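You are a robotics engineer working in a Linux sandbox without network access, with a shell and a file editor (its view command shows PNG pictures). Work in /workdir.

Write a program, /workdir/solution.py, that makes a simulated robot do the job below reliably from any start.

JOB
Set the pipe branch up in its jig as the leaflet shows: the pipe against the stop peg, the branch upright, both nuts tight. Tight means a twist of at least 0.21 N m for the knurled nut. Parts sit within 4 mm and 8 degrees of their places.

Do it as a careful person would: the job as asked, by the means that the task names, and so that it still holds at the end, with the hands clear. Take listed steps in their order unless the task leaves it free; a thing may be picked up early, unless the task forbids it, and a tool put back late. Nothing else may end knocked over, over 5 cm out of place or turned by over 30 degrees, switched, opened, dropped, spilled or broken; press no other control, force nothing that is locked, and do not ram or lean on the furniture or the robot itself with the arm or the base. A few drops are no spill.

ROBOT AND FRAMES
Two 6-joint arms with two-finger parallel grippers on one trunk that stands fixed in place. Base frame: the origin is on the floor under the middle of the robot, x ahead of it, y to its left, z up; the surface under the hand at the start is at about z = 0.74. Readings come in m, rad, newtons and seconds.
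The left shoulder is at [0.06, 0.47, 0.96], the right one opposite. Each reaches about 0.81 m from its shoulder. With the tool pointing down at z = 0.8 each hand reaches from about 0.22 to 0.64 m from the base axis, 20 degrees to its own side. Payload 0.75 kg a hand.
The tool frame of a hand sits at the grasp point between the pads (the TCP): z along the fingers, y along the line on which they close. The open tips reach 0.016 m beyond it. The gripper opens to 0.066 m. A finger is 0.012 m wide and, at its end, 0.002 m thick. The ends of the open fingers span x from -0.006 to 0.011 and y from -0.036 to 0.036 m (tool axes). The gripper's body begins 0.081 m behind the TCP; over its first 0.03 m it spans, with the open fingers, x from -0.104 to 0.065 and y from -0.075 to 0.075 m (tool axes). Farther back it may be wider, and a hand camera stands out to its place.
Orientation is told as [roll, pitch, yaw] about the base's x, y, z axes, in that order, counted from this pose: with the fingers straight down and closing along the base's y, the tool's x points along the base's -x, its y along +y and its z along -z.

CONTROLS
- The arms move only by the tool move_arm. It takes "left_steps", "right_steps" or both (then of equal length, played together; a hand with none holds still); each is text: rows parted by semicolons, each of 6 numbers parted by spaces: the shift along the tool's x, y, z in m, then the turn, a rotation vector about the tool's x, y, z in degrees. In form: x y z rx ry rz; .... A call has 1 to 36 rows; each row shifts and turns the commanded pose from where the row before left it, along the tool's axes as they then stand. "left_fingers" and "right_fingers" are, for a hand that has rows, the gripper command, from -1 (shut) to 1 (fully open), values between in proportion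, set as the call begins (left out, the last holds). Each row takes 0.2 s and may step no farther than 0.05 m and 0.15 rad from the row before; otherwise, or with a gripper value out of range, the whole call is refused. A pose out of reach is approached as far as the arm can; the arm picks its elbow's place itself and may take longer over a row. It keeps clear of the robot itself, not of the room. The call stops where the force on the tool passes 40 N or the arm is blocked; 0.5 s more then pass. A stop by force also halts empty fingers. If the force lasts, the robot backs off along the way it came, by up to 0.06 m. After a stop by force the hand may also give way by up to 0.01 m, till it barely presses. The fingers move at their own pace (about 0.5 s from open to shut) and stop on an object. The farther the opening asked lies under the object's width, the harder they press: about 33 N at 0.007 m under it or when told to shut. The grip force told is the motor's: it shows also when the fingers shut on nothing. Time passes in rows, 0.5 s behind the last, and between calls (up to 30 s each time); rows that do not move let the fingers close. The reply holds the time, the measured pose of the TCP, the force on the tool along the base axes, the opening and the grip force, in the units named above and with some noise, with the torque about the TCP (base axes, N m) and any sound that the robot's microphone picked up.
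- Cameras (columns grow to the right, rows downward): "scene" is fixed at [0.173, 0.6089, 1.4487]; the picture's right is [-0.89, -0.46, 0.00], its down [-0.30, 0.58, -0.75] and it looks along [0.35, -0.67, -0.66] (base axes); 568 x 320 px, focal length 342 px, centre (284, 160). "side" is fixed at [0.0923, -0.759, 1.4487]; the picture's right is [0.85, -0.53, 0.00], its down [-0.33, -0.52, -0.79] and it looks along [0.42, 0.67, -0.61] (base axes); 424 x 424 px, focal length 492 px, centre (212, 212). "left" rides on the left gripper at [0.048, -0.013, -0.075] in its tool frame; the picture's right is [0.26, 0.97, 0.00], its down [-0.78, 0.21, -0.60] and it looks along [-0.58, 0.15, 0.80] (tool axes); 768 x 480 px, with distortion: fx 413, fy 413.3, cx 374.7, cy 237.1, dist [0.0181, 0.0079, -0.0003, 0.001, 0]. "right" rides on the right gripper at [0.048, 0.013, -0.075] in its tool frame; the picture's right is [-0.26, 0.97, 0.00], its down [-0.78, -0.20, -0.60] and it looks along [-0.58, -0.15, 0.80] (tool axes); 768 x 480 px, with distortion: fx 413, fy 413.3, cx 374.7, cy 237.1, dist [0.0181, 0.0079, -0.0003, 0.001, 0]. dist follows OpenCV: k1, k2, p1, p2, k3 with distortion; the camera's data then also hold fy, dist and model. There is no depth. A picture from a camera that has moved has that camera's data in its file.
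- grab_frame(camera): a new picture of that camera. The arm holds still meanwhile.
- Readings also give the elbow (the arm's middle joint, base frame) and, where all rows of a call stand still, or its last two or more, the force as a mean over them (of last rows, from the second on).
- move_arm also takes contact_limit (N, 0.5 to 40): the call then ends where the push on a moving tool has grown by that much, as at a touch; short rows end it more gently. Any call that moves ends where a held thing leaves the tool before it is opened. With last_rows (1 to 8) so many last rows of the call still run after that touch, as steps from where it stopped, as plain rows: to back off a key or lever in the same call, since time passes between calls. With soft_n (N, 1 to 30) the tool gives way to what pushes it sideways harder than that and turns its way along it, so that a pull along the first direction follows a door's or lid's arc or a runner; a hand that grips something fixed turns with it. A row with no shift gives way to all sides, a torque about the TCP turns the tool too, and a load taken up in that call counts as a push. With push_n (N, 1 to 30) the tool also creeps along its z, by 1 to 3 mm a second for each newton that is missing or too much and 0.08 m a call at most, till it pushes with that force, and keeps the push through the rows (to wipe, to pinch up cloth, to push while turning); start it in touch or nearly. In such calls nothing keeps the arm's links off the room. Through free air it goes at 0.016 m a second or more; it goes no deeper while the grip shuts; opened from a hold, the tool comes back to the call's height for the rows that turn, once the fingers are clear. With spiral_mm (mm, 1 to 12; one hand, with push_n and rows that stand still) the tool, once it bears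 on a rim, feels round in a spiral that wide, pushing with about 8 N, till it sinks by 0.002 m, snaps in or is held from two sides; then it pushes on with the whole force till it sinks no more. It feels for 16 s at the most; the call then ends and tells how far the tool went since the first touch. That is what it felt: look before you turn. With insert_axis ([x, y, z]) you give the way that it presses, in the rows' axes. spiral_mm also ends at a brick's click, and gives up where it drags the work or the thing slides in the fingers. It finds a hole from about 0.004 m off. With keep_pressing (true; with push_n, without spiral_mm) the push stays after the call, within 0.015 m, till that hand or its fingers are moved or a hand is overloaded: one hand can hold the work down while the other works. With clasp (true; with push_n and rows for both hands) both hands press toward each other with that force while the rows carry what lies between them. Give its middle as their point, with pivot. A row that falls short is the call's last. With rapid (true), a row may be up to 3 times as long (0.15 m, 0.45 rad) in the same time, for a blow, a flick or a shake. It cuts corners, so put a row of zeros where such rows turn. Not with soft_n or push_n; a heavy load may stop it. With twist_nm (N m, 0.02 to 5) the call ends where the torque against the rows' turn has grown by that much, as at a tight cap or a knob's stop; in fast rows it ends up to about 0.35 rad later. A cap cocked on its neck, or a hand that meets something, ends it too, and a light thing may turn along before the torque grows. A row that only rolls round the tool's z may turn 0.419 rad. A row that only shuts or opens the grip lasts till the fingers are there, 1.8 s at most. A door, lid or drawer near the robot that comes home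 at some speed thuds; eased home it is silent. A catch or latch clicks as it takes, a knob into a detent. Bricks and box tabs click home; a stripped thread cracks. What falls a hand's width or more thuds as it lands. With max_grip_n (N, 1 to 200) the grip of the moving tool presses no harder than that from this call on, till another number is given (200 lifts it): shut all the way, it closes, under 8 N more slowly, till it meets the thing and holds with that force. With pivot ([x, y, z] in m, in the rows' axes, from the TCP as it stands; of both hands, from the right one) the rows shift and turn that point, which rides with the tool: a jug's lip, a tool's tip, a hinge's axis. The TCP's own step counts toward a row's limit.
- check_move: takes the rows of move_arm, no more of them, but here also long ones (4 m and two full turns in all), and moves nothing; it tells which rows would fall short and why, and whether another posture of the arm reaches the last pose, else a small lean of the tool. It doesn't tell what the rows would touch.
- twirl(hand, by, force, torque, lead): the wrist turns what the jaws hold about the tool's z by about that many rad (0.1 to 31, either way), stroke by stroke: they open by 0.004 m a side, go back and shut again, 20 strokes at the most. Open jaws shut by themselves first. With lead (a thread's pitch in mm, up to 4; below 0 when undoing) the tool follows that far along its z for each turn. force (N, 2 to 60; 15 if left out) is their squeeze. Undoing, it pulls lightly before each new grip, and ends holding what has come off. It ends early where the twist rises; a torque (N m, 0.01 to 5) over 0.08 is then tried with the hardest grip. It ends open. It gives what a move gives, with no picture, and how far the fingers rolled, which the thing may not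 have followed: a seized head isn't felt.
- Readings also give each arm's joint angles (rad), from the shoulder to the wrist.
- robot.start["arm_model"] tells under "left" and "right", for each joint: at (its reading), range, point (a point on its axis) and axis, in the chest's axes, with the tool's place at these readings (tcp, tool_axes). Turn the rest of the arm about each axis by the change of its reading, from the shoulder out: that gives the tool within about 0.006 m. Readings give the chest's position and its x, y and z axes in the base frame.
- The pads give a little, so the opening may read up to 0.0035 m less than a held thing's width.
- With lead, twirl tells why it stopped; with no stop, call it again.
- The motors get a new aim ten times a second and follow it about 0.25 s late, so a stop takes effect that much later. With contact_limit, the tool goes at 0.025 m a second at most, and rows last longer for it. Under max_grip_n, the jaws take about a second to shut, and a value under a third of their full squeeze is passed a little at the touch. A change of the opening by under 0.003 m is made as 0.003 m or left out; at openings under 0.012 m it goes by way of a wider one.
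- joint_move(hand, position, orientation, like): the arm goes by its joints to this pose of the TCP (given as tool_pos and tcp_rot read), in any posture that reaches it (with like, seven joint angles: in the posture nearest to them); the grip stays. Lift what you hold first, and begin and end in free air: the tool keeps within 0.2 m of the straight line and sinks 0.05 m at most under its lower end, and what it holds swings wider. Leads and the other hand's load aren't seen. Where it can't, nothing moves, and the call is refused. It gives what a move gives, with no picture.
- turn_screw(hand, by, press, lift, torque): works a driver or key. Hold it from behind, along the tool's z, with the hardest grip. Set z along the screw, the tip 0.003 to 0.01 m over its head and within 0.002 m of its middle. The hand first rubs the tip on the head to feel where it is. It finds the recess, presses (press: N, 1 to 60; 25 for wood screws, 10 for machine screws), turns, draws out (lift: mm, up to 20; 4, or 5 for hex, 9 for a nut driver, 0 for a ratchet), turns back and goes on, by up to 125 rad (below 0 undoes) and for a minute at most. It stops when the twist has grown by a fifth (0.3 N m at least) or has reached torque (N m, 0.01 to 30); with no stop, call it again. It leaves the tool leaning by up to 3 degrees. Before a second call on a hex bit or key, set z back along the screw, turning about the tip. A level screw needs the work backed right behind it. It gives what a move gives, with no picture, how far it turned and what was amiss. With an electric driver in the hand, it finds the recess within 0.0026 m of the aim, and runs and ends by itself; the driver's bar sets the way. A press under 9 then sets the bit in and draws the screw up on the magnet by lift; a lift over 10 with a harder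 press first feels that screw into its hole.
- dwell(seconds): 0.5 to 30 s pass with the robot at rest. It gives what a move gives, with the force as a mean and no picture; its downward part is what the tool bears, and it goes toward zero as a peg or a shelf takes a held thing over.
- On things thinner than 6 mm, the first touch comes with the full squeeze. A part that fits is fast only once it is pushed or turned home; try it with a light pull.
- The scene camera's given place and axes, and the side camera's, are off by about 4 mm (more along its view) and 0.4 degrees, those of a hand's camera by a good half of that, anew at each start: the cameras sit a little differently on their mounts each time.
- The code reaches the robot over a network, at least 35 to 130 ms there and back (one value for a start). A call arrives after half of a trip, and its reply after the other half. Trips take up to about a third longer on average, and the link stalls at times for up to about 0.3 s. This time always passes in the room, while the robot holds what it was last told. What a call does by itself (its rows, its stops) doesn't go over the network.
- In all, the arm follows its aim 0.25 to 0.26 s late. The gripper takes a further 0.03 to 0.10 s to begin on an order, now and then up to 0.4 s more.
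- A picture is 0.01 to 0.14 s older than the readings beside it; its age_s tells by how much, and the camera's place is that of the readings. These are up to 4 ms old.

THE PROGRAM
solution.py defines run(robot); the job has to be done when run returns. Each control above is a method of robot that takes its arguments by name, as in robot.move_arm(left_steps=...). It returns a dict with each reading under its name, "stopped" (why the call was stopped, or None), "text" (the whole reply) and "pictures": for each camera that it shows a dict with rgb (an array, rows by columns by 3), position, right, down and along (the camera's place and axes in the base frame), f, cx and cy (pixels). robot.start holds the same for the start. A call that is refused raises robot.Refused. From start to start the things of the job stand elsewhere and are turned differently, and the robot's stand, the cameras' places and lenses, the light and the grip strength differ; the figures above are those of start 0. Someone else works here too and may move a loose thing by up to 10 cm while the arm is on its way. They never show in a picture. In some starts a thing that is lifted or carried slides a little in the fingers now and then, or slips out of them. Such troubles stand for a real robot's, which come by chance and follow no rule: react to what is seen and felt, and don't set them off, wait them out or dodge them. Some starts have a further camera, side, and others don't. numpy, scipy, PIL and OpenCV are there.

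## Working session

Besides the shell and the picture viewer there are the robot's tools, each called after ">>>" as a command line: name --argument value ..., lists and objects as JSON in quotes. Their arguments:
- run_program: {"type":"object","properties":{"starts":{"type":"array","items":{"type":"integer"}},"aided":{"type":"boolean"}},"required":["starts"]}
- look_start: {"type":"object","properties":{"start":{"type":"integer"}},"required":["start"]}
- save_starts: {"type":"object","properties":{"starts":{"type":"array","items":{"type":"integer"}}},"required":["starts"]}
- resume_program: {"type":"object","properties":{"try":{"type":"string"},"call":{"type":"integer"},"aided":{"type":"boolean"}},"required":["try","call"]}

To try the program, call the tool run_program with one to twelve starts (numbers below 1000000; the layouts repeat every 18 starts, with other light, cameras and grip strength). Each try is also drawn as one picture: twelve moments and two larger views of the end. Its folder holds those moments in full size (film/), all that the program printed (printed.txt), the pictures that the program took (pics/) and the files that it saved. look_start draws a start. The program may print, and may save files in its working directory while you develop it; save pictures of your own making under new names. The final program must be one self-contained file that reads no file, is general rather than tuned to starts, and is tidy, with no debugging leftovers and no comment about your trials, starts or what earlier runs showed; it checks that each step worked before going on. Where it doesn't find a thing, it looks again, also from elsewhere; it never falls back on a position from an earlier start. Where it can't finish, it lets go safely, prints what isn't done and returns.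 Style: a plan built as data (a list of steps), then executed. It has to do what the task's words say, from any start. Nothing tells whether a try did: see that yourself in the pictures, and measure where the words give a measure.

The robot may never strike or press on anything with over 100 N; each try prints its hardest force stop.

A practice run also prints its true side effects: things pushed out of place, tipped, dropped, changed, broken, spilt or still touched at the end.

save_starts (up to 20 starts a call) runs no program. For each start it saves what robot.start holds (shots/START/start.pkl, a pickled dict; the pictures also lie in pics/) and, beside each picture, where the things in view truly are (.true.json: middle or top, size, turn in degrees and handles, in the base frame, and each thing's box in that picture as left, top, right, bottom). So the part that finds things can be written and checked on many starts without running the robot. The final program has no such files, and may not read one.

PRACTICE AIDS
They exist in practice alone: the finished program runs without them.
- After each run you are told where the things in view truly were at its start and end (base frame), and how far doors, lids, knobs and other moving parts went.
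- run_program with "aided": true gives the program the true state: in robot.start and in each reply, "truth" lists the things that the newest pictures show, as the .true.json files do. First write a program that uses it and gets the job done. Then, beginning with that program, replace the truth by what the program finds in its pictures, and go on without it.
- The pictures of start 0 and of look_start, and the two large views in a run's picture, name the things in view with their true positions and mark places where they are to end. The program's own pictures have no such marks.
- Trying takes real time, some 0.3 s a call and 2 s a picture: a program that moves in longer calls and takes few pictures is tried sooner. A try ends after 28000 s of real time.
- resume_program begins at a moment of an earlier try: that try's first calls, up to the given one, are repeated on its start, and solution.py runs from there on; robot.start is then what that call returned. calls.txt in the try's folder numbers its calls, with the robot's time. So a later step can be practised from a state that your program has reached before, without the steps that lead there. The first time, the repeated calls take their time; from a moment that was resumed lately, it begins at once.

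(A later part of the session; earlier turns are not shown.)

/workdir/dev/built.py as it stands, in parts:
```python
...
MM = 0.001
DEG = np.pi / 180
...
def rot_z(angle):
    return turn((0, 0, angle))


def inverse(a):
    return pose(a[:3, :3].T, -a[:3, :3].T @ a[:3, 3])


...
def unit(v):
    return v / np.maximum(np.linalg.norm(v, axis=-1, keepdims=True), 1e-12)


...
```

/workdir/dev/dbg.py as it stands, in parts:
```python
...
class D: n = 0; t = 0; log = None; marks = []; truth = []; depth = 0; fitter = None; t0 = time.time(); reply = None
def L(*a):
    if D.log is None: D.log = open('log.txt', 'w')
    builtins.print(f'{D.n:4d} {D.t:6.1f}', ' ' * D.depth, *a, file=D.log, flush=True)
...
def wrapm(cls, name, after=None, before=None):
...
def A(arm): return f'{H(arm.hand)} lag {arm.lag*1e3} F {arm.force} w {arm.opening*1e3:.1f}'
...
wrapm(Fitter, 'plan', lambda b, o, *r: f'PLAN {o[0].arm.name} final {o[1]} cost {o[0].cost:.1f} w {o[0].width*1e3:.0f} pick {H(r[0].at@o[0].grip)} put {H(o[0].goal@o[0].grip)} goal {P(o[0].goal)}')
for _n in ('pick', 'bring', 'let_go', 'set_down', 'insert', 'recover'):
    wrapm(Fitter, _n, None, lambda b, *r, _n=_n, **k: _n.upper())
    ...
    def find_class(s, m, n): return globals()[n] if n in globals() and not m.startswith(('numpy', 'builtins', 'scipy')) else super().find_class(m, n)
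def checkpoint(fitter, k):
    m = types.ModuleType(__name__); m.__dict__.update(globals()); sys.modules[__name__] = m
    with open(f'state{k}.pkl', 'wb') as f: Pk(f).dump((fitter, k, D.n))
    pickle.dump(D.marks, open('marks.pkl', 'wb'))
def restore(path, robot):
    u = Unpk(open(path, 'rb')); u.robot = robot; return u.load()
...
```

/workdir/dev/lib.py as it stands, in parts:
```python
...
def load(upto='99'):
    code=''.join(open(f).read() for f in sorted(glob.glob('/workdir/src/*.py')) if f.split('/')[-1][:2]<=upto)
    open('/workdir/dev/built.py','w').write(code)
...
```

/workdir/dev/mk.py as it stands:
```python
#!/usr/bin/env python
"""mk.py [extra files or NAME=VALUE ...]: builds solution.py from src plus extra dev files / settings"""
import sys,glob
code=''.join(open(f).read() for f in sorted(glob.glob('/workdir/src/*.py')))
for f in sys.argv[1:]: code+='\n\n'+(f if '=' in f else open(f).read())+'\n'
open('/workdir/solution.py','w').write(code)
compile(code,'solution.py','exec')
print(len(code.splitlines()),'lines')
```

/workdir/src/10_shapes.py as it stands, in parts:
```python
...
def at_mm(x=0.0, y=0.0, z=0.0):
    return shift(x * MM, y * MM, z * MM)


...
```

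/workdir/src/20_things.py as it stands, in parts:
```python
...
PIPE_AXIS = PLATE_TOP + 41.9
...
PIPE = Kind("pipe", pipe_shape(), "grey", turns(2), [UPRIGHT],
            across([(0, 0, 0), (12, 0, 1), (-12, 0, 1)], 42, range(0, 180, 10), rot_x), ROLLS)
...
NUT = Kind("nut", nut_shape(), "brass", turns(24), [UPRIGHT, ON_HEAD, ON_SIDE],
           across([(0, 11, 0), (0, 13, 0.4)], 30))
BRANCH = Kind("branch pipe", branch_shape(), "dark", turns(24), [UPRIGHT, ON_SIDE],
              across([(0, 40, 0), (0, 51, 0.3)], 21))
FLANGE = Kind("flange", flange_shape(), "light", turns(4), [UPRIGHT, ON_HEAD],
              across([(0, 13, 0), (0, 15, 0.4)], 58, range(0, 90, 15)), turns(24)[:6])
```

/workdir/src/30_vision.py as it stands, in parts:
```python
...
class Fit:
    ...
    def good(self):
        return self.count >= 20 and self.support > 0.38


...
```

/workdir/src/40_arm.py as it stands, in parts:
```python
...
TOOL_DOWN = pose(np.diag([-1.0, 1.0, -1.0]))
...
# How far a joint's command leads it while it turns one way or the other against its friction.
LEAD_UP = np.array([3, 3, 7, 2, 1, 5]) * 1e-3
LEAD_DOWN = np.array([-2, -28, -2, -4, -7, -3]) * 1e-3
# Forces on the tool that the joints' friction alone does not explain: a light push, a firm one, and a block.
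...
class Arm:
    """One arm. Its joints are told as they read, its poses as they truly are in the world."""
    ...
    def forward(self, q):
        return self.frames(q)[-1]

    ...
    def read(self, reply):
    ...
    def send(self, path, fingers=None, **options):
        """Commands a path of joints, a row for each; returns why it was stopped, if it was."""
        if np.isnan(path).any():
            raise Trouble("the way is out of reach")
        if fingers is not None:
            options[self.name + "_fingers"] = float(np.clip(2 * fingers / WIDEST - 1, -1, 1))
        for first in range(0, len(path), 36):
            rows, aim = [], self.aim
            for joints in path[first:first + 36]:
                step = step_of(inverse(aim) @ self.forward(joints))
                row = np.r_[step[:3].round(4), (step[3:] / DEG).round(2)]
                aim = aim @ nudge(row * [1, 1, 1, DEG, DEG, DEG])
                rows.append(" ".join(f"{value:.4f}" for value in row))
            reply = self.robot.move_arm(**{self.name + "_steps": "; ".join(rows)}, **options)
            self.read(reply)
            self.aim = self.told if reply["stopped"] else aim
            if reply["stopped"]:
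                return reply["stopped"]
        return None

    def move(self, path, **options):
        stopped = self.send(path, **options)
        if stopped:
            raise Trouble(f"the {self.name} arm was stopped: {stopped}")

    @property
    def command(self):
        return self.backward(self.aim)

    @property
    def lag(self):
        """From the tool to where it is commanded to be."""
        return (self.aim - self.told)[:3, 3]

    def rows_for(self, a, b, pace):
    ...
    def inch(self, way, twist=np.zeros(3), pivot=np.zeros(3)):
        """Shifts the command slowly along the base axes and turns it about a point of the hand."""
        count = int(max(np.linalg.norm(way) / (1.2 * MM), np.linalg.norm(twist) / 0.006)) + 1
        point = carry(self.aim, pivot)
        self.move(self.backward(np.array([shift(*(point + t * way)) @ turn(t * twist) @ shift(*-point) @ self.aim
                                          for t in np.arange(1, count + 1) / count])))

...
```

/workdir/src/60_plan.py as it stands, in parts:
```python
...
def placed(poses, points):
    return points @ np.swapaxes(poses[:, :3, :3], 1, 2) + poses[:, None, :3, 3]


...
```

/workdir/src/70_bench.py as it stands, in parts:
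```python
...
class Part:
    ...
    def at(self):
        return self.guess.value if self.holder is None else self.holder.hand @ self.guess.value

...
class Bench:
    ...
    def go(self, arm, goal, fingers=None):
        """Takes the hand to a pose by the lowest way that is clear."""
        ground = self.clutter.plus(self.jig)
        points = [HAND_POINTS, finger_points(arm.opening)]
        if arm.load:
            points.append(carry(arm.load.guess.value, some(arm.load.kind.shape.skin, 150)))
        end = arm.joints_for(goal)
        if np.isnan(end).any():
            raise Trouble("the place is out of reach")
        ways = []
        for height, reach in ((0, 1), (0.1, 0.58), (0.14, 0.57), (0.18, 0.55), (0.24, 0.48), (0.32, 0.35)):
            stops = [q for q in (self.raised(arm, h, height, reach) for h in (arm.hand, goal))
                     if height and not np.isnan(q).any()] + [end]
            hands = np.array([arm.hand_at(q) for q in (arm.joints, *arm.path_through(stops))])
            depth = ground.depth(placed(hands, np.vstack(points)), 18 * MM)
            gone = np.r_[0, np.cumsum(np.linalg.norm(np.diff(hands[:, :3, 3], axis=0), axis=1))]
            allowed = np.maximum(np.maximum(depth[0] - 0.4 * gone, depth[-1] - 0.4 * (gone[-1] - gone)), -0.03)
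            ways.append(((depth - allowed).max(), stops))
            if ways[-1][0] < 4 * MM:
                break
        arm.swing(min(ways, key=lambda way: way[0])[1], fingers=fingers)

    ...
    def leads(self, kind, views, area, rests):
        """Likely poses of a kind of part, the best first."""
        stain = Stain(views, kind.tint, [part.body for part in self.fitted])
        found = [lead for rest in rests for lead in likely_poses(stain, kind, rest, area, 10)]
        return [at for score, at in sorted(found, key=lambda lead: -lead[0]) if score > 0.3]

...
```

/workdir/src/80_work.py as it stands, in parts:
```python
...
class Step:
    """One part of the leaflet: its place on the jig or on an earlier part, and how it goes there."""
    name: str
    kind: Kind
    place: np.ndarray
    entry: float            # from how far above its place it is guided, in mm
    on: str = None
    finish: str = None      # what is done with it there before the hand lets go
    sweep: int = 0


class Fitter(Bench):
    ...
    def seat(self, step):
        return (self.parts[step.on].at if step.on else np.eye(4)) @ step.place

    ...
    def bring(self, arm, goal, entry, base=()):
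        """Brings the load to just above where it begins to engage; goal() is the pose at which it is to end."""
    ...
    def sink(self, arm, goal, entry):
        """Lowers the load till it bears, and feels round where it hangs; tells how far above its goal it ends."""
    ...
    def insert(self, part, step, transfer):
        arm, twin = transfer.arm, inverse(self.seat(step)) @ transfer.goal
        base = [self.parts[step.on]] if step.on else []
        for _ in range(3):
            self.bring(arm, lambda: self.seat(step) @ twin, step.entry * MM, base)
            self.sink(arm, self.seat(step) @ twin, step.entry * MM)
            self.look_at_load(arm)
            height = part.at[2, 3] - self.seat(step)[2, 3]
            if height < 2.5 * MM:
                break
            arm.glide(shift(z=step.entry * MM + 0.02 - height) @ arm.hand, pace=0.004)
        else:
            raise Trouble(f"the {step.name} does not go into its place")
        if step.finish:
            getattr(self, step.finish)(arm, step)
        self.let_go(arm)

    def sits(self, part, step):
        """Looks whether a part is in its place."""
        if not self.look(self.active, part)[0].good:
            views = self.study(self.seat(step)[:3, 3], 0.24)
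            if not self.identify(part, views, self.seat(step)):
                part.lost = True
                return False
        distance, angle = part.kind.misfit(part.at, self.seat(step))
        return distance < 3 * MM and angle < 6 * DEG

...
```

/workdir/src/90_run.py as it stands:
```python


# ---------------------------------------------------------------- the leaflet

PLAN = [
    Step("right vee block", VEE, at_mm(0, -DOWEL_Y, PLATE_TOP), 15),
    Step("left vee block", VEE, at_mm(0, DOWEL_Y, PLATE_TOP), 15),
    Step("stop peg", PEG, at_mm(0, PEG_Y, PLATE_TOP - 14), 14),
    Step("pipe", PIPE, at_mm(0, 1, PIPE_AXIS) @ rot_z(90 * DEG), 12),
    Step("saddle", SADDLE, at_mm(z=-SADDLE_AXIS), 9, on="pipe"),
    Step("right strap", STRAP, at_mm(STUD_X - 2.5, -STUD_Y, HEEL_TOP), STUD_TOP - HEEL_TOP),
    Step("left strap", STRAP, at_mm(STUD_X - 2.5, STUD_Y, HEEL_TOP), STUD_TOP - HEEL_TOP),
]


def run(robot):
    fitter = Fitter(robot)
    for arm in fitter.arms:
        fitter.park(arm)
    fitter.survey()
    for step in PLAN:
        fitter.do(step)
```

```bash
cd /workdir && grep -v -E "glide|inch" runs/023*/log.txt | cut -c1-330 | head -80
```

```text
   7   17.7  PROBE a [-1.6  7.5  8.6 11.  -8.  -6. ] [-1.5 10.4  5.9 -4.  -4.7  1. ]
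  13   29.9  PROBE b [-3.3  7.4  8.7 12.1 -8.2 -6.3] [  2.9   7.2  10.   -4.1 -10.5   2. ]
  14   30.8  JM time: 30.8
left_tool_pos: [0.3487, 0.0616, 0.9967]
left_tcp_rot: [0.008, 0.009, -0.002]
left_force: [0.2, -0.8, 0.8]
left_moment: [0.03, -0.02, -0.01]
left_gripper_width: 0.066
left_finger_force: 0.0
left_joint angles: [0.955, 0.529, 0.0, 1.018, 0.003, 1.609, 0.951]
left_elbow: [0.1771, 0.305, 1.189]
right_tool_pos: [0.4166, -0.2532, 0.9347]
right_tcp_rot: [-0.002, 0.038, 0.543]
right_force: [-1.6, -1.5, -2.3]
right_moment: [0.07, -0.05, -0.01]
right_gripper_width: 0.066
right_finger_force: 0.0
right_joint angles: [0.546, 0.284, 0.0, 1.616, -0.002, 1.279, 0.003]
right_elbow: [0.1808, -0.397, 1.231]
chest position: [0.0001, -0.0001, 0.9599]
chest axes: [[1.0, 0.0, 0.0], [0.0, 1.0, 0.0], [0.0, 0.0, 1.0]] [ 414.3 -255.2  925.3] tilt2 roll-0 lag [ 3.   2.2 14.1] F [-1.6 -1.5 -2.3] w 66.0 [  2.9 -25.5 -12.3  -2.    3.4   1.6]
  20   42.8  PROBE jm [ -1.3  -7.6   8.9   4.2 -15.3  -6.1] [ 0.7 -5.5  2.8 -1.  -6.7  7.1]
  26   54.8  PROBE jm2 [ 1.4 -4.6  0.1  3.  -1.4 -0. ] [-1.4 -6.7  2.8  2.1 -8.5 -0. ]
  30   65.0  ST None time: 65.0
left_tool_pos: [0.3486, 0.0618, 0.9971]
left_tcp_rot: [0.008, 0.009, -0.002]
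left_force: [-0.2, -0.3, -0.4]
left_moment: [0.0, 0.0, -0.04]
left_gripper_width: 0.066
left_finger_force: 0.2
left_joint angles: [0.955, 0.527, 0.0, 1.019, 0.003, 1.607, 0.951]
left_elbow: [0.1771, 0.305, 1.189]
right_tool_pos: [0.2174, -0.3017, 0.8313]
right_tcp_rot: [0.004, 0.009, 0.814]
right_force: [0.4, -0.8, 2.2]
right_moment: [-0.07, 0.06, -0.01]
right_gripper_width: 0.066
right_finger_force: 0.1
right_joint angles: [0.815, -0.059, 0.0, 2.513, 0.003, 0.695, -0.002]
right_elbow: [0.089, -0.4388, 1.2631]
right hand out of reach, approached as far as the arm can: row 2 (row 2: the arm would meet the robot's body; short by 0.003 m and 0.0 rad)
right joints allow a turn about the tool's z of: [1.571, 0.0]
chest position: [0.0001, -0.0001, 0.9599]
chest axes: [[1.0, 0.0, 0.0], [0.0, 1.0, 0.0], [0.0, [ 215.8 -304.1  821.9] tilt0 roll0 lag [   3.5    3.1 -111.9] F [ 0.4 -0.8  2.2] w 66.0
  37   87.0  PROBE stop [   7.4  100.4  215.    -4.1 -354.3    2. ] [   6.2   41.3  262.8    4.  -357.5    4.2]
  43  104.6  PROBE stop2 [   7.4  100.3  213.    -6.9 -355.3   -1.1] [   8.5   45.3  263.1   -0.  -357.9    3. ]
  44  105.8  JM time: 105.8
left_tool_pos: [0.3487, 0.0618, 0.9974]
left_tcp_rot: [0.007, 0.009, -0.002]
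left_force: [-0.4, -0.1, 0.7]
left_moment: [-0.04, 0.0, 0.0]
left_gripper_width: 0.066
left_finger_force: 0.0
left_joint angles: [0.955, 0.527, 0.0, 1.019, 0.003, 1.607, 0.951]
left_elbow: [0.1771, 0.305, 1.189]
right_tool_pos: [0.4189, -0.25, 0.9184]
right_tcp_rot: [0.002, 0.01, 0.545]
right_force: [0.5, 0.1, 1.5]
right_moment: [-0.08, 0.08, 0.02]
right_gripper_width: 0.066
right_finger_force: 0.1
right_joint angles: [0.548, 0.297, 0.0, 1.655, 0.002, 1.203, 0.003]
right_elbow: [0.1828, -0.3949, 1.2292]
chest position: [0.0001, -0.0001, 0.9599]
chest axes: [[1.0, 0.0, 0.0], [0.0, 1.0, 0.0], [0.0, 0.0, 1.0]] [ 416.1 -252.2  908.6] tilt1 roll0 lag [-0.5  0.9  0.3] F [0.5 0.1 1.5] w 66.0 [  3.5  -5.7   6.1  -0.  -10.9   2. ]
  50  117.8  PROBE jm [ -2.2  -7.5   8.6   4.  -15.   -8. ] [ 1.  -5.6  4.7 -1.  -8.5 -2.1]
  51  118.6  JM time: 118.6
left_tool_pos: [0.3487, 0.0618, 0.9975]
left_tcp_rot: [0.007, 0.009, -0.002]
left_force: [0.8, 0.5, 0.3]
left_moment: [0.02, 0.02, -0.02]
left_gripper_width: 0.066
left_finger_force: 0.1
left_joint angles: [0.955, 0.527, 0.0, 1.019, 0.003, 1.607, 0.951]
left_elbow: [0.1771, 0.305, 1.189]
right_tool_pos: [0.4196, -0.2521, 0.9169]
right_tcp_rot: [-0.003, 0.014, 0.539]
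right_force: [-0.7, -0.6, 1.0]
right_moment: [0.07, -0.07, 0.01]
right_gripper_width: 0.066
```

```bash
cd /workdir
python - <<'E'
s=open('src/40_arm.py').read()
s=s.replace('''            self.read(reply)
            self.aim = self.told if reply["stopped"] else aim
            if reply["stopped"]:
                return reply["stopped"]
        return None
''','''            self.read(reply)
            self.aim = aim
            stopped = reply["stopped"] or ("out of reach" if "out of reach" in reply["text"] else None)
            if stopped:
                self.settle()
                return stopped
        return None

    def settle(self):
        """Gives the arm a known command that keeps it where it is."""
        joints = self.joints + (LEAD_UP + LEAD_DOWN) / 2
        aim, self.aim = self.forward(joints), self.told
        angles = Rotation.from_matrix((aim @ TOOL_DOWN)[:3, :3]).as_euler("xyz")
        try:
            self.read(self.robot.joint_move(hand=self.name, position=aim[:3, 3].tolist(), orientation=angles.tolist(),
                                            like=np.insert(joints, 2, 0).tolist()))
        except self.robot.Refused:
            return
        self.aim = aim
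''')
s=s.replace("LEAD_UP = np.array([3, 3, 7, 2, 1, 5])","LEAD_UP = np.array([3, -8, 7, 2, 0, 5])").replace("LEAD_DOWN = np.array([-2, -28, -2, -4, -7, -3])","LEAD_DOWN = np.array([-2, -48, -6, -3, -9, -3])")
open('src/40_arm.py','w').write(s)
s=open('src/70_bench.py').read()
s=s.replace('''            depth = ground.depth(placed(hands, np.vstack(points)), 18 * MM)
            gone = np.r_[0, np.cumsum(np.linalg.norm(np.diff(hands[:, :3, 3], axis=0), axis=1))]
            allowed = np.maximum(np.maximum(depth[0] - 0.4 * gone, depth[-1] - 0.4 * (gone[-1] - gone)), -0.03)
            ways.append(((depth - allowed).max(), stops))
''','''            swept = placed(hands, np.vstack(points))
            depth = np.array([ground.depth(swept, margin * MM) for margin in (0, 9, 18)])
            gone = np.r_[0, np.cumsum(np.linalg.norm(np.diff(hands[:, :3, 3], axis=0), axis=1))]
            allowed = np.maximum(depth[:, :1] - 0.4 * gone, depth[:, -1:] - 0.4 * (gone[-1] - gone))
            ways.append(((depth - np.maximum(allowed, -0.03)).max(), stops))
''')
open('src/70_bench.py','w').write(s)
s=open('src/30_vision.py').read()
s=s.replace("self.support > 0.38","self.support > 0.3")
open('src/30_vision.py','w').write(s)
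s=open('src/80_work.py').read()
s=s.replace('''        arm, twin = transfer.arm, inverse(self.seat(step)) @ transfer.goal
        base = [self.parts[step.on]] if step.on else []
        for _ in range(3):
            self.bring(arm, lambda: self.seat(step) @ twin, step.entry * MM, base)
            self.sink(arm, self.seat(step) @ twin, step.entry * MM)
''','''        arm, twin = transfer.arm, inverse(self.seat(step)) @ transfer.goal
        base = [self.parts[step.on]] if step.on else []

        def goal():
            return at_mm(*step.landing) @ self.seat(step) @ twin

        for _ in range(3):
            self.bring(arm, goal, step.entry * MM, base)
            self.sink(arm, goal(), step.entry * MM)
''')
s=s.replace('''    finish: str = None      # what is done with it there before the hand lets go
''','''    landing: tuple = (0, 0, 0)      # where it is set down, in mm from its place
    finish: str = None      # what is done with it there before the hand lets go
''')
s=s.replace('''    def sits(self''','''    def slide(self, arm, step):
        """Slides the load from its landing towards its place till it stops there."""
        way, stalled = -unit(np.array(step.landing, float)), 0
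        for _ in range(20):
            before = arm.load.at[:3, 3]
            arm.inch(1.2 * MM * way)
            stalled = stalled + 1 if (arm.load.at[:3, 3] - before) @ way < 0.3 * MM else 0
            ahead = (self.seat(step) - arm.load.at)[:3, 3] @ way
            if ahead < -3 * MM or (stalled >= 2 and ahead < 1 * MM):
                return

    def sits(self''')
open('src/80_work.py','w').write(s)
s=open('src/90_run.py').read()
s=s.replace('Step("pipe", PIPE, at_mm(0, 1, PIPE_AXIS) @ rot_z(90 * DEG), 12),','Step("pipe", PIPE, at_mm(0, -0.5, PIPE_AXIS) @ rot_z(90 * DEG), 2, landing=(0, 5, 0), finish="slide"),')
s=s.replace('''    for arm in fitter.arms:
''','''    for arm in fitter.arms:
        arm.settle()
''')
s=s.replace('''HEEL_TOP),
]''','''HEEL_TOP),
    Step("branch pipe", BRANCH, at_mm(z=16.5), 13, on="saddle"),
    Step("flange", FLANGE, at_mm(z=48), 12, on="branch pipe"),
]''')
open('src/90_run.py','w').write(s)
s=open('dev/dbg.py').read()
s=s.replace("def checkpoint(fitter, k):","""D.leads = []
_send = Arm.send
def send(self, path, fingers=None, **o):
    before = self.joints.copy(); out = _send(self, path, fingers, **o)
    D.leads.append((D.n, self.name, sys._getframe(2).f_code.co_name, before, np.array(path), self.joints.copy(), self.command, self.force, self.moment, self.load.kind.name if self.load else None))
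    return out
Arm.send = send
wrapm(Arm, 'settle', lambda a, o: f'settle -> {A(a)}')
def checkpoint(fitter, k):
    pickle.dump(D.leads, open('leads.pkl', 'wb'))""")
s=s.replace("""    pickle.dump(D.marks, open('marks.pkl', 'wb'))
    L(f'real""","""    pickle.dump(D.marks, open('marks.pkl', 'wb')); pickle.dump(D.leads, open('leads.pkl', 'wb'))
    L(f'real""")
s=s.replace("'insert', 'recover')","'insert', 'recover', 'slide')")
open('dev/dbg.py','w').write(s)
E
cat > dev/s.sh <<'E'
#!/bin/bash
# s.sh RUNGLOB [first step] : key lines of logs
for d in /workdir/runs/$1*; do echo "#### $(basename $d)"; sed -n "/STEP ${2:-}/,\$p" $d/log.txt | grep -E 'STEP|PLAN|!!|SUNK|SITS|CRASH|SOUND|inspected False|PRINT|Error|END|ENOUGH|survey$|stir|NUT' | sed -E 's/ +/ /g; s/\[ /[/g; s/^ ?([0-9]+) [0-9.]+ /\1 /; s/ goal .*//; s/ \(real.*//; s/===== //; s/\| truth [a-z ]*/T/; s/ err \[[^]]*\]//; s/; the commanded.*//' | awk '{if($2=="!!"){if($1==p)next;p=$1} print}' | cut -c1-130; tail -1 $d/log.txt; done
E
python dev/mk.py dev/dbg.py
```

```text
1964 lines
```

>>> run_program --starts '[2,0,8]' --aided true

```text
start 2: the program ran to its end; ended at 3146 s after 2481 calls; force stops 0; side effects: none; picture: runs/024_start2/film.png
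truly, at the start (base frame, m): vee block middle [0.392, -0.4, 0.757], turned 162.0 degrees; clamp strap middle [0.427, -0.316, 0.745], turned -91.0 degrees; vee block middle [0.566, -0.351, 0.757], turned 152.0 degrees; clamp strap middle [0.576, -0.238, 0.745], turned 92.0 degrees; drilled pipe middle [0.486, -0.325, 0.774], turned -90.0 degrees; stop peg middle [0.608, 0.263, 0.771], turned -173.0 degrees; branch saddle middle [0.409, 0.002, 0.755], turned -28.0 degrees; short branch pipe middle [0.678, 0.207, 0.77], turned 10.0 degrees; pipe flange middle [0.331, 0.214, 0.749], turned 2.0 degrees; knurled nut middle [0.552, 0.238, 0.748], turned 58.0 degrees; knurled nut middle [0.58, 0.338, 0.748], turned 41.0 degrees
truly, at the end (base frame, m): vee block middle [0.521, 0.088, 0.773], turned -90.0 degrees; clamp strap middle [0.555, 0.051, 0.824], turned -92.0 degrees; vee block middle [0.521, -0.108, 0.773], turned -90.0 degrees; clamp strap middle [0.555, -0.069, 0.824], turned -92.0 degrees; drilled pipe middle [0.521, -0.007, 0.798], turned 90.0 degrees; stop peg middle [0.521, -0.138, 0.773], turned 127.0 degrees; branch saddle middle [0.52, -0.008, 0.826], turned -90.0 degrees; short branch pipe middle [0.704, 0.198, 0.77], turned -23.0 degrees; pipe flange middle [0.331, 0.214, 0.749], turned 2.0 degrees; knurled nut middle [0.552, 0.238, 0.748], turned 58.0 degrees; knurled nut middle [0.58, 0.338, 0.748], turned 41.0 degrees; square tube leg middle [0.605, 0.49, 0.795], turned -90.0 degrees; square tube leg middle [0.515, 0.49, 0.795], turned -90.0 degrees; leaflet middle [0.803, -0.057, 0.873], turned -92.0 degrees; short apron middle [0.57, 0.564, 0.769], turned 0.0 degrees; cross rib middle [0.57, 0.598, 0.769], turned 0.0 degrees
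crash Trouble('the branch pipe is not in its place')

start 0: the program ran to its end; ended at 1120 s after 903 calls; force stops 2, the hardest at 40 N; side effects: none; picture: runs/024_start0/film.png
truly, at the start (base frame, m): vee block middle [0.588, -0.186, 0.757], turned 160.0 degrees; clamp strap middle [0.525, -0.308, 0.745], turned -27.0 degrees; vee block middle [0.603, -0.404, 0.757], turned 170.0 degrees; clamp strap middle [0.289, -0.27, 0.745], turned -141.0 degrees; drilled pipe middle [0.507, -0.358, 0.771], turned -85.0 degrees; stop peg middle [0.59, 0.288, 0.771], turned -12.0 degrees; branch saddle middle [0.39, -0.118, 0.755], turned -84.0 degrees; short branch pipe middle [0.623, 0.05, 0.77], turned -110.0 degrees; pipe flange middle [0.494, 0.18, 0.749], turned -118.0 degrees; knurled nut middle [0.41, 0.182, 0.748], turned -35.0 degrees; knurled nut middle [0.389, 0.272, 0.748], turned 98.0 degrees
truly, at the end (base frame, m): vee block middle [0.588, -0.186, 0.757], turned 160.0 degrees; clamp strap middle [0.525, -0.308, 0.745], turned -27.0 degrees; vee block middle [0.471, -0.158, 0.773], turned 90.0 degrees; clamp strap middle [0.289, -0.27, 0.745], turned -141.0 degrees; drilled pipe middle [0.507, -0.358, 0.771], turned -85.0 degrees; stop peg middle [0.59, 0.288, 0.771], turned -12.0 degrees; branch saddle middle [0.39, -0.118, 0.755], turned -84.0 degrees; short branch pipe middle [0.623, 0.05, 0.77], turned -110.0 degrees; pipe flange middle [0.494, 0.18, 0.749], turned -118.0 degrees; knurled nut middle [0.41, 0.182, 0.748], turned -35.0 degrees; knurled nut middle [0.389, 0.272, 0.748], turned 98.0 degrees; leaflet middle [0.781, -0.07, 0.873], turned -94.0 degrees; square tube leg middle [0.465, 0.44, 0.795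], turned -90.0 degrees; square tube leg middle [0.345, 0.745, 0.795], turned -90.0 degrees; short apron middle [0.52, 0.514, 0.769], turned 0.0 degrees; cross rib middle [0.52, 0.548, 0.769], turned 0.0 degrees
crash Trouble('the right arm was stopped: stopped in row 8 (right hand): the force on the tool passed its limit at 40 N (the readings are from after the stop); the commanded pose is now the measured one')

start 8: the program ran to its end; ended at 581 s after 409 calls; force stops 0; side effects: none; picture: runs/024_start8/film.png
truly, at the start (base frame, m): vee block middle [0.682, -0.307, 0.757], turned -173.0 degrees; clamp strap middle [0.341, -0.168, 0.745], turned -88.0 degrees; vee block middle [0.348, -0.049, 0.757], turned 145.0 degrees; clamp strap middle [0.755, -0.335, 0.745], turned -5.0 degrees; drilled pipe middle [0.495, -0.364, 0.764], turned 19.0 degrees; stop peg middle [0.546, 0.215, 0.771], turned -43.0 degrees; branch saddle middle [0.397, 0.226, 0.755], turned -29.0 degrees; short branch pipe middle [0.505, 0.281, 0.77], turned 56.0 degrees; pipe flange middle [0.575, 0.373, 0.749], turned 116.0 degrees; knurled nut middle [0.327, 0.066, 0.748], turned -97.0 degrees; knurled nut middle [0.49, 0.36, 0.748], turned 43.0 degrees
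truly, at the end (base frame, m): vee block middle [0.521, -0.108, 0.773], turned -90.0 degrees; clamp strap middle [0.341, -0.168, 0.745], turned -88.0 degrees; vee block middle [0.521, 0.088, 0.773], turned 90.0 degrees; clamp strap middle [0.755, -0.335, 0.745], turned -5.0 degrees; drilled pipe middle [0.521, -0.013, 0.798], turned -90.0 degrees; stop peg middle [0.521, -0.14, 0.774], turned -34.0 degrees; branch saddle middle [0.522, -0.013, 0.826], turned 89.0 degrees; short branch pipe middle [0.505, 0.281, 0.77], turned 56.0 degrees; pipe flange middle [0.575, 0.373, 0.749], turned 116.0 degrees; knurled nut middle [0.327, 0.066, 0.748], turned -97.0 degrees; knurled nut middle [0.49, 0.36, 0.748], turned 43.0 degrees; scrap tray middle [0.531, -0.55, 0.754], turned -90.0 degrees; square tube leg middle [0.515, 0.49, 0.795], turned -90.0 degrees; leaflet middle [0.834, -0.018, 0.873], turned -95.0 degrees; leaflet middle [0.795, -0.81, 0.873], turned -90.0 degrees
crash Trouble('no hand can take the right strap to its place')
```

```bash
cd /workdir && dev/s.sh 024
```

```text
#### 024_start0
33 STEP 0 right vee block
38 inspected False [114.1 -362.1 -0.2] h80.7 l1.2 T[132. -344. 17.] yaw 170.0 tilt 0
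38 survey
72 inspected False [124.8 -362.4 12. ] h-83.9 l90.0 T[132. -344. 17.] yaw 170.0 tilt 0
76 inspected False [114. -359.3 -0.1] h80.7 l1.1 T[132. -344. 17.] yaw 170.0 tilt 0
80 inspected False [108.8 -344.3 34. ] h-89.6 l180.0 T[132. -344. 17.] yaw 170.0 tilt 0
80 survey
114 inspected False [122.2 -358.9 12. ] h-78.8 l90.0 T[132. -344. 17.] yaw 170.0 tilt 0
118 PLAN right final True cost 0.2 w 52 pick [109.8 -357.4 22.8] tilt1 roll-1 put [0. -98. 40.] tilt0 roll0
171 SUNK 16.4
222 SUNK 15.8
275 SUNK 15.5
277 !! insert: the right vee block does not go into its place
305 SUNK 1.2
313 PLAN right final True cost 1.5 w 24 pick [115. -340.3 14.1] tilt8 roll0 put [-17. -98. 31.] tilt8 roll0
371 SUNK 15.6
423 SUNK 16.6
472 SUNK 15.9
474 !! insert: the right vee block does not go into its place
496 SUNK 0.9
504 PLAN right final True cost 1.7 w 24 pick [115.5 -339.7 14.3] tilt8 roll-0 put [-17. -98. 31.] tilt7 roll0
569 SUNK 16.5
618 SUNK 17.0
669 SUNK 16.1
671 !! insert: the right vee block does not go into its place
689 SUNK 1.5
697 PLAN right final True cost 1.8 w 52 pick [113.2 -353.9 23.9] tilt7 roll1 put [0. -98. 40.] tilt8 roll0
770 SUNK 13.7
831 SUNK 14.2
891 stir 2.0 -> [0.5 -99.6 41.9] tilt18 roll-2 lag [2.5 6.6 -4.3] F [-16.3 -16.9 21.1] w 51.6
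892 stir 3.0 -> [0.2 -99.6 40.6] tilt18 roll-2 lag [2.5 6.9 -3.3] F [-13.5 -15.9 22.3] w 51.6
893 stir 4.0 -> [-0.3 -100.2 34.7] tilt17 roll-1 lag [2.4 6.9 2.2] F [-6.4 -10.1 18.7] w 51.6
893 SUNK -1.3
898 !! glide: the right arm was stopped: stopped in row 11 (right hand): the force on the tool passed its limit at 40 N (the readi
903 !! glide: the right arm was stopped: stopped in row 8 (right hand): the force on the tool passed its limit at 40 N (the readin
903 CRASH Traceback (most recent call last):
 903 1119.6  real 839 s, cpu 40 s
#### 024_start2
33 STEP 0 right vee block
38 PLAN right final True cost 1.0 w 24 pick [53.3 -325.8 14.8] tilt8 roll0 put [-17. -98. 31.] tilt8 roll0
78 SUNK -0.4
84 SITS True [-0.1 -97.7 16.7] h-179.9 l0.4 T[0. -98. 33.] yaw -90.0 tilt 0
84 STEP 1 left vee block
88 PLAN right final False cost 6.4 w 52 pick [-128.9 -390.1 24.4] tilt8 roll0 put [-200. -20. 24.] tilt8 roll0
125 SUNK 0.7
133 PLAN left final True cost 0.8 w 24 pick [-206.9 -2.8 14.7] tilt15 roll0 put [-17. 98. 31.] tilt15 roll0
175 SUNK -0.6
181 SITS True [0.1 97.5 16.3] h179.7 l0.2 T[0. 98. 33.] yaw -90.0 tilt 0
181 STEP 2 stop peg
185 PLAN left final False cost 6.3 w 16 pick [87.5 272.8 52.4] tilt15 roll0 put [-200. -20. 53.] tilt15 roll0
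214 SUNK -0.8
222 PLAN right final True cost 0.3 w 16 pick [-198.3 -21.1 40.9] tilt8 roll0 put [-0. -128.6 44. ] tilt8 roll0
264 SUNK -0.7
270 SITS True [0.3 -128.2 2.5] h-75.1 l0.2 T[0. -128. 33.] yaw 113.0 tilt 0
270 STEP 3 pipe
274 PLAN right final True cost 3.3 w 42 pick [-34.6 -327.3 33.8] tilt24 roll10 put [0. 11.5 57.9] tilt25 roll10
299 SUNK 0.3
318 SITS True [-0.2 -1.7 58.8] h-90.0 l0.5 T[0. -2. 58.] yaw 90.0 tilt 0
318 STEP 4 saddle
322 PLAN right final True cost 1.4 w 34 pick [-111.6 12.4 18.2] tilt22 roll1 put [-0.4 -1.9 90.2] tilt23 roll0
361 SUNK 0.1
368 SITS False [-0.1 0.7 70.9] h90.8 l3.2 T[0. 1. 86.] yaw -92.0 tilt 0
372 PLAN right final True cost 1.1 w 34 pick [0.8 1.6 89.5] tilt27 roll0 put [-0.3 -1.9 89.4] tilt30 roll-0
384 !! look_at_load: the saddle is not to be seen in the fingers
409 SUNK 0.2
417 PLAN left final True cost 1.3 w 34 pick [0.9 3. 89.8] tilt30 roll-3 put [-0.3 -1.9 89.4] tilt30 roll0
481 SUNK 8.1
534 SUNK 7.5
582 SUNK 7.5
584 !! insert: the saddle does not go into its place
596 SUNK 0.7
604 PLAN right final True cost 1.5 w 34 pick [1.2 2.6 89.8] tilt29 roll1 put [-0.2 -2. 89.5] tilt30 roll-1
652 SUNK -1.8
654 !! look_at_load: the saddle is not to be seen in the fingers
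679 SUNK 0.8
687 PLAN right final True cost 2.0 w 34 pick [0.9 4.7 89.6] tilt29 roll-0 put [-0.2 -1.9 89.6] tilt30 roll1
772 SUNK 0.0
778 SITS False [0.5 1.1 71.1] h89.9 l0.6 T[0. 1. 86.] yaw -93.0 tilt 0
782 PLAN right final True cost 1.9 w 34 pick [0.4 1.6 89.7] tilt22 roll1 put [-0.3 -1.9 89.6] tilt23 roll0
842 SUNK -0.1
848 SITS True [0.1 -1.5 71.5] h90.0 l1.1 T[0. -2. 86.] yaw -95.0 tilt 1
848 STEP 5 right strap
852 PLAN right final False cost 8.4 w 22 pick [47.7 -228. 8.3] tilt0 roll-0 put [-204. -126.9 9.5] tilt0 roll0
878 SUNK 0.9
886 PLAN right final True cost 2.2 w 22 pick [-196.3 -111.1 10.8] tilt23 roll-1 put [25.6 -60. 89.4] tilt22 roll0
930 SUNK 0.0
936 SITS True [33.5 -59.4 77.5] h-1.0 l1.1 T[34. -59. 84.] yaw -91.0 tilt 0
936 STEP 6 left strap
940 PLAN right final False cost 8.8 w 22 pick [-100.8 -305.6 8.7] tilt8 roll-0 put [-168. 0. 9.5] tilt8 roll0
966 SUNK 0.4
974 PLAN left final True cost 2.8 w 22 pick [-167.6 0.2 10.8] tilt30 roll-0 put [25.6 60. 89.4] tilt30 roll0
1010 SUNK -0.0
1016 SITS True [34.6 59.4 78.3] h0.5 l0.5 T[34. 59. 84.] yaw -90.0 tilt 0
1016 STEP 7 branch pipe
1020 PLAN left final True cost 2.0 w 21 pick [157.2 217.3 39.6] tilt30 roll-0 put [-0.7 -2.4 128. ] tilt30 roll1
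1057 SUNK -1.5
1059 !! look_at_load: the branch pipe is not to be seen in the fingers
1103 SUNK 0.2
1111 PLAN left final True cost 2.4 w 21 pick [160.6 215.5 50.5] tilt38 roll-0 put [-0.4 -2.5 138.4] tilt37 roll1
1167 SUNK 12.4
1214 SUNK 14.5
1270 SUNK 13.4
1272 !! insert: the branch pipe does not go into its place
1288 SUNK 0.9
1296 PLAN left final True cost 2.6 w 21 pick [163.6 214.9 40.3] tilt38 roll-0 put [-0.3 -2.4 127.4] tilt37 roll1
1360 SUNK 13.1
1409 SUNK 13.9
1465 SUNK 13.7
1467 !! insert: the branch pipe does not go into its place
1492 SUNK 0.0
1500 PLAN left final True cost 2.7 w 21 pick [166.4 213.2 40.1] tilt30 roll-0 put [-0.3 -2.4 127.4] tilt30 roll1
1561 SUNK 12.7
1606 SUNK 14.0
1652 SUNK 13.5
1654 !! insert: the branch pipe does not go into its place
1682 SUNK 0.0
1690 PLAN left final True cost 2.6 w 21 pick [169.7 211.8 51. ] tilt38 roll-0 put [-0.4 -2.5 138.4] tilt37 roll1
1753 SUNK 13.7
1803 SUNK 13.3
1857 SUNK 14.1
1859 !! insert: the branch pipe does not go into its place
1879 SUNK 0.1
1887 PLAN left final True cost 3.3 w 21 pick [173.1 211. 39.5] tilt37 roll-0 put [-0.3 -2.4 127.4] tilt37 roll1
1963 SUNK 13.9
2017 SUNK 13.9
2066 SUNK 13.9
2068 !! insert: the branch pipe does not go into its place
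2087 SUNK -0.0
2095 PLAN left final True cost 3.3 w 21 pick [176.3 210.4 39.7] tilt38 roll-0 put [-0.3 -2.4 127.4] tilt37 roll1
2163 SUNK 13.4
2211 SUNK 12.2
2255 SUNK 14.3
2257 !! insert: the branch pipe does not go into its place
2285 SUNK -0.3
2293 PLAN left final True cost 3.5 w 21 pick [176.2 209.1 50.4] tilt37 roll0 put [-0.4 -2.5 138.4] tilt37 roll-1
2345 SUNK 14.7
2389 SUNK 14.5
2444 SUNK 13.2
2446 !! insert: the branch pipe does not go into its place
2477 SUNK 1.4
2481 CRASH Traceback (most recent call last):
2481 3145.6  real 3717 s, cpu 96 s
#### 024_start8
33 STEP 0 right vee block
38 PLAN right final True cost 2.4 w 52 pick [161.1 -296.1 23.8] tilt23 roll-0 put [0. -98. 40.] tilt22 roll0
78 SUNK 0.4
84 SITS True [0. -97.7 16.1] h179.9 l0.4 T[0. -98. 33.] yaw -90.0 tilt 0
84 STEP 1 left vee block
88 PLAN left final True cost 1.1 w 52 pick [-172.7 -38.6 23.8] tilt22 roll-0 put [-0. 98. 40.] tilt22 roll0
144 SUNK -0.7
150 SITS True [0.2 98. 16.3] h-0.0 l0.3 T[0. 98. 33.] yaw 90.0 tilt 0
150 STEP 2 stop peg
154 PLAN left final False cost 5.5 w 16 pick [25.6 224.8 41.6] tilt7 roll-0 put [-160. -20. 42.] tilt8 roll0
181 SUNK -1.1
189 PLAN right final True cost 0.3 w 16 pick [-158.3 -21.8 41.1] tilt7 roll0 put [0. -128.6 44. ] tilt8 roll0
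239 SUNK -1.1
245 SITS True [0.1 -128.2 2.5] h-0.4 l0.3 T[0. -128. 33.] yaw -41.0 tilt 0
245 STEP 3 pipe
249 PLAN right final True cost 4.3 w 42 pick [-15.4 -349.3 24.1] tilt18 roll10 put [-0. -12.5 57.9] tilt18 roll10
276 SUNK 0.4
296 SITS True [-0.2 -1.4 58.8] h-89.9 l0.5 T[0. -2. 58.] yaw -90.0 tilt 0
296 STEP 4 saddle
301 PLAN left final True cost 1.5 w 34 pick [-124.2 235.9 18.4] tilt30 roll-0 put [-0.4 -1.6 90.2] tilt30 roll0
337 SUNK 0.6
339 !! look_at_load: the saddle is not to be seen in the fingers
353 SUNK -0.2
361 PLAN left final True cost 1.7 w 34 pick [-123.1 236.2 18.2] tilt31 roll0 put [-0.4 -1.5 89.9] tilt30 roll-0
398 SUNK -0.4
404 SITS True [1. -3.1 70.8] h-89.8 l1.4 T[1. -3. 86.] yaw 89.0 tilt 2
404 STEP 5 right strap
409 !! plan: no hand can take the right strap to its place
409 CRASH Traceback (most recent call last):
 409  581.1  real 472 s, cpu 38 s
```

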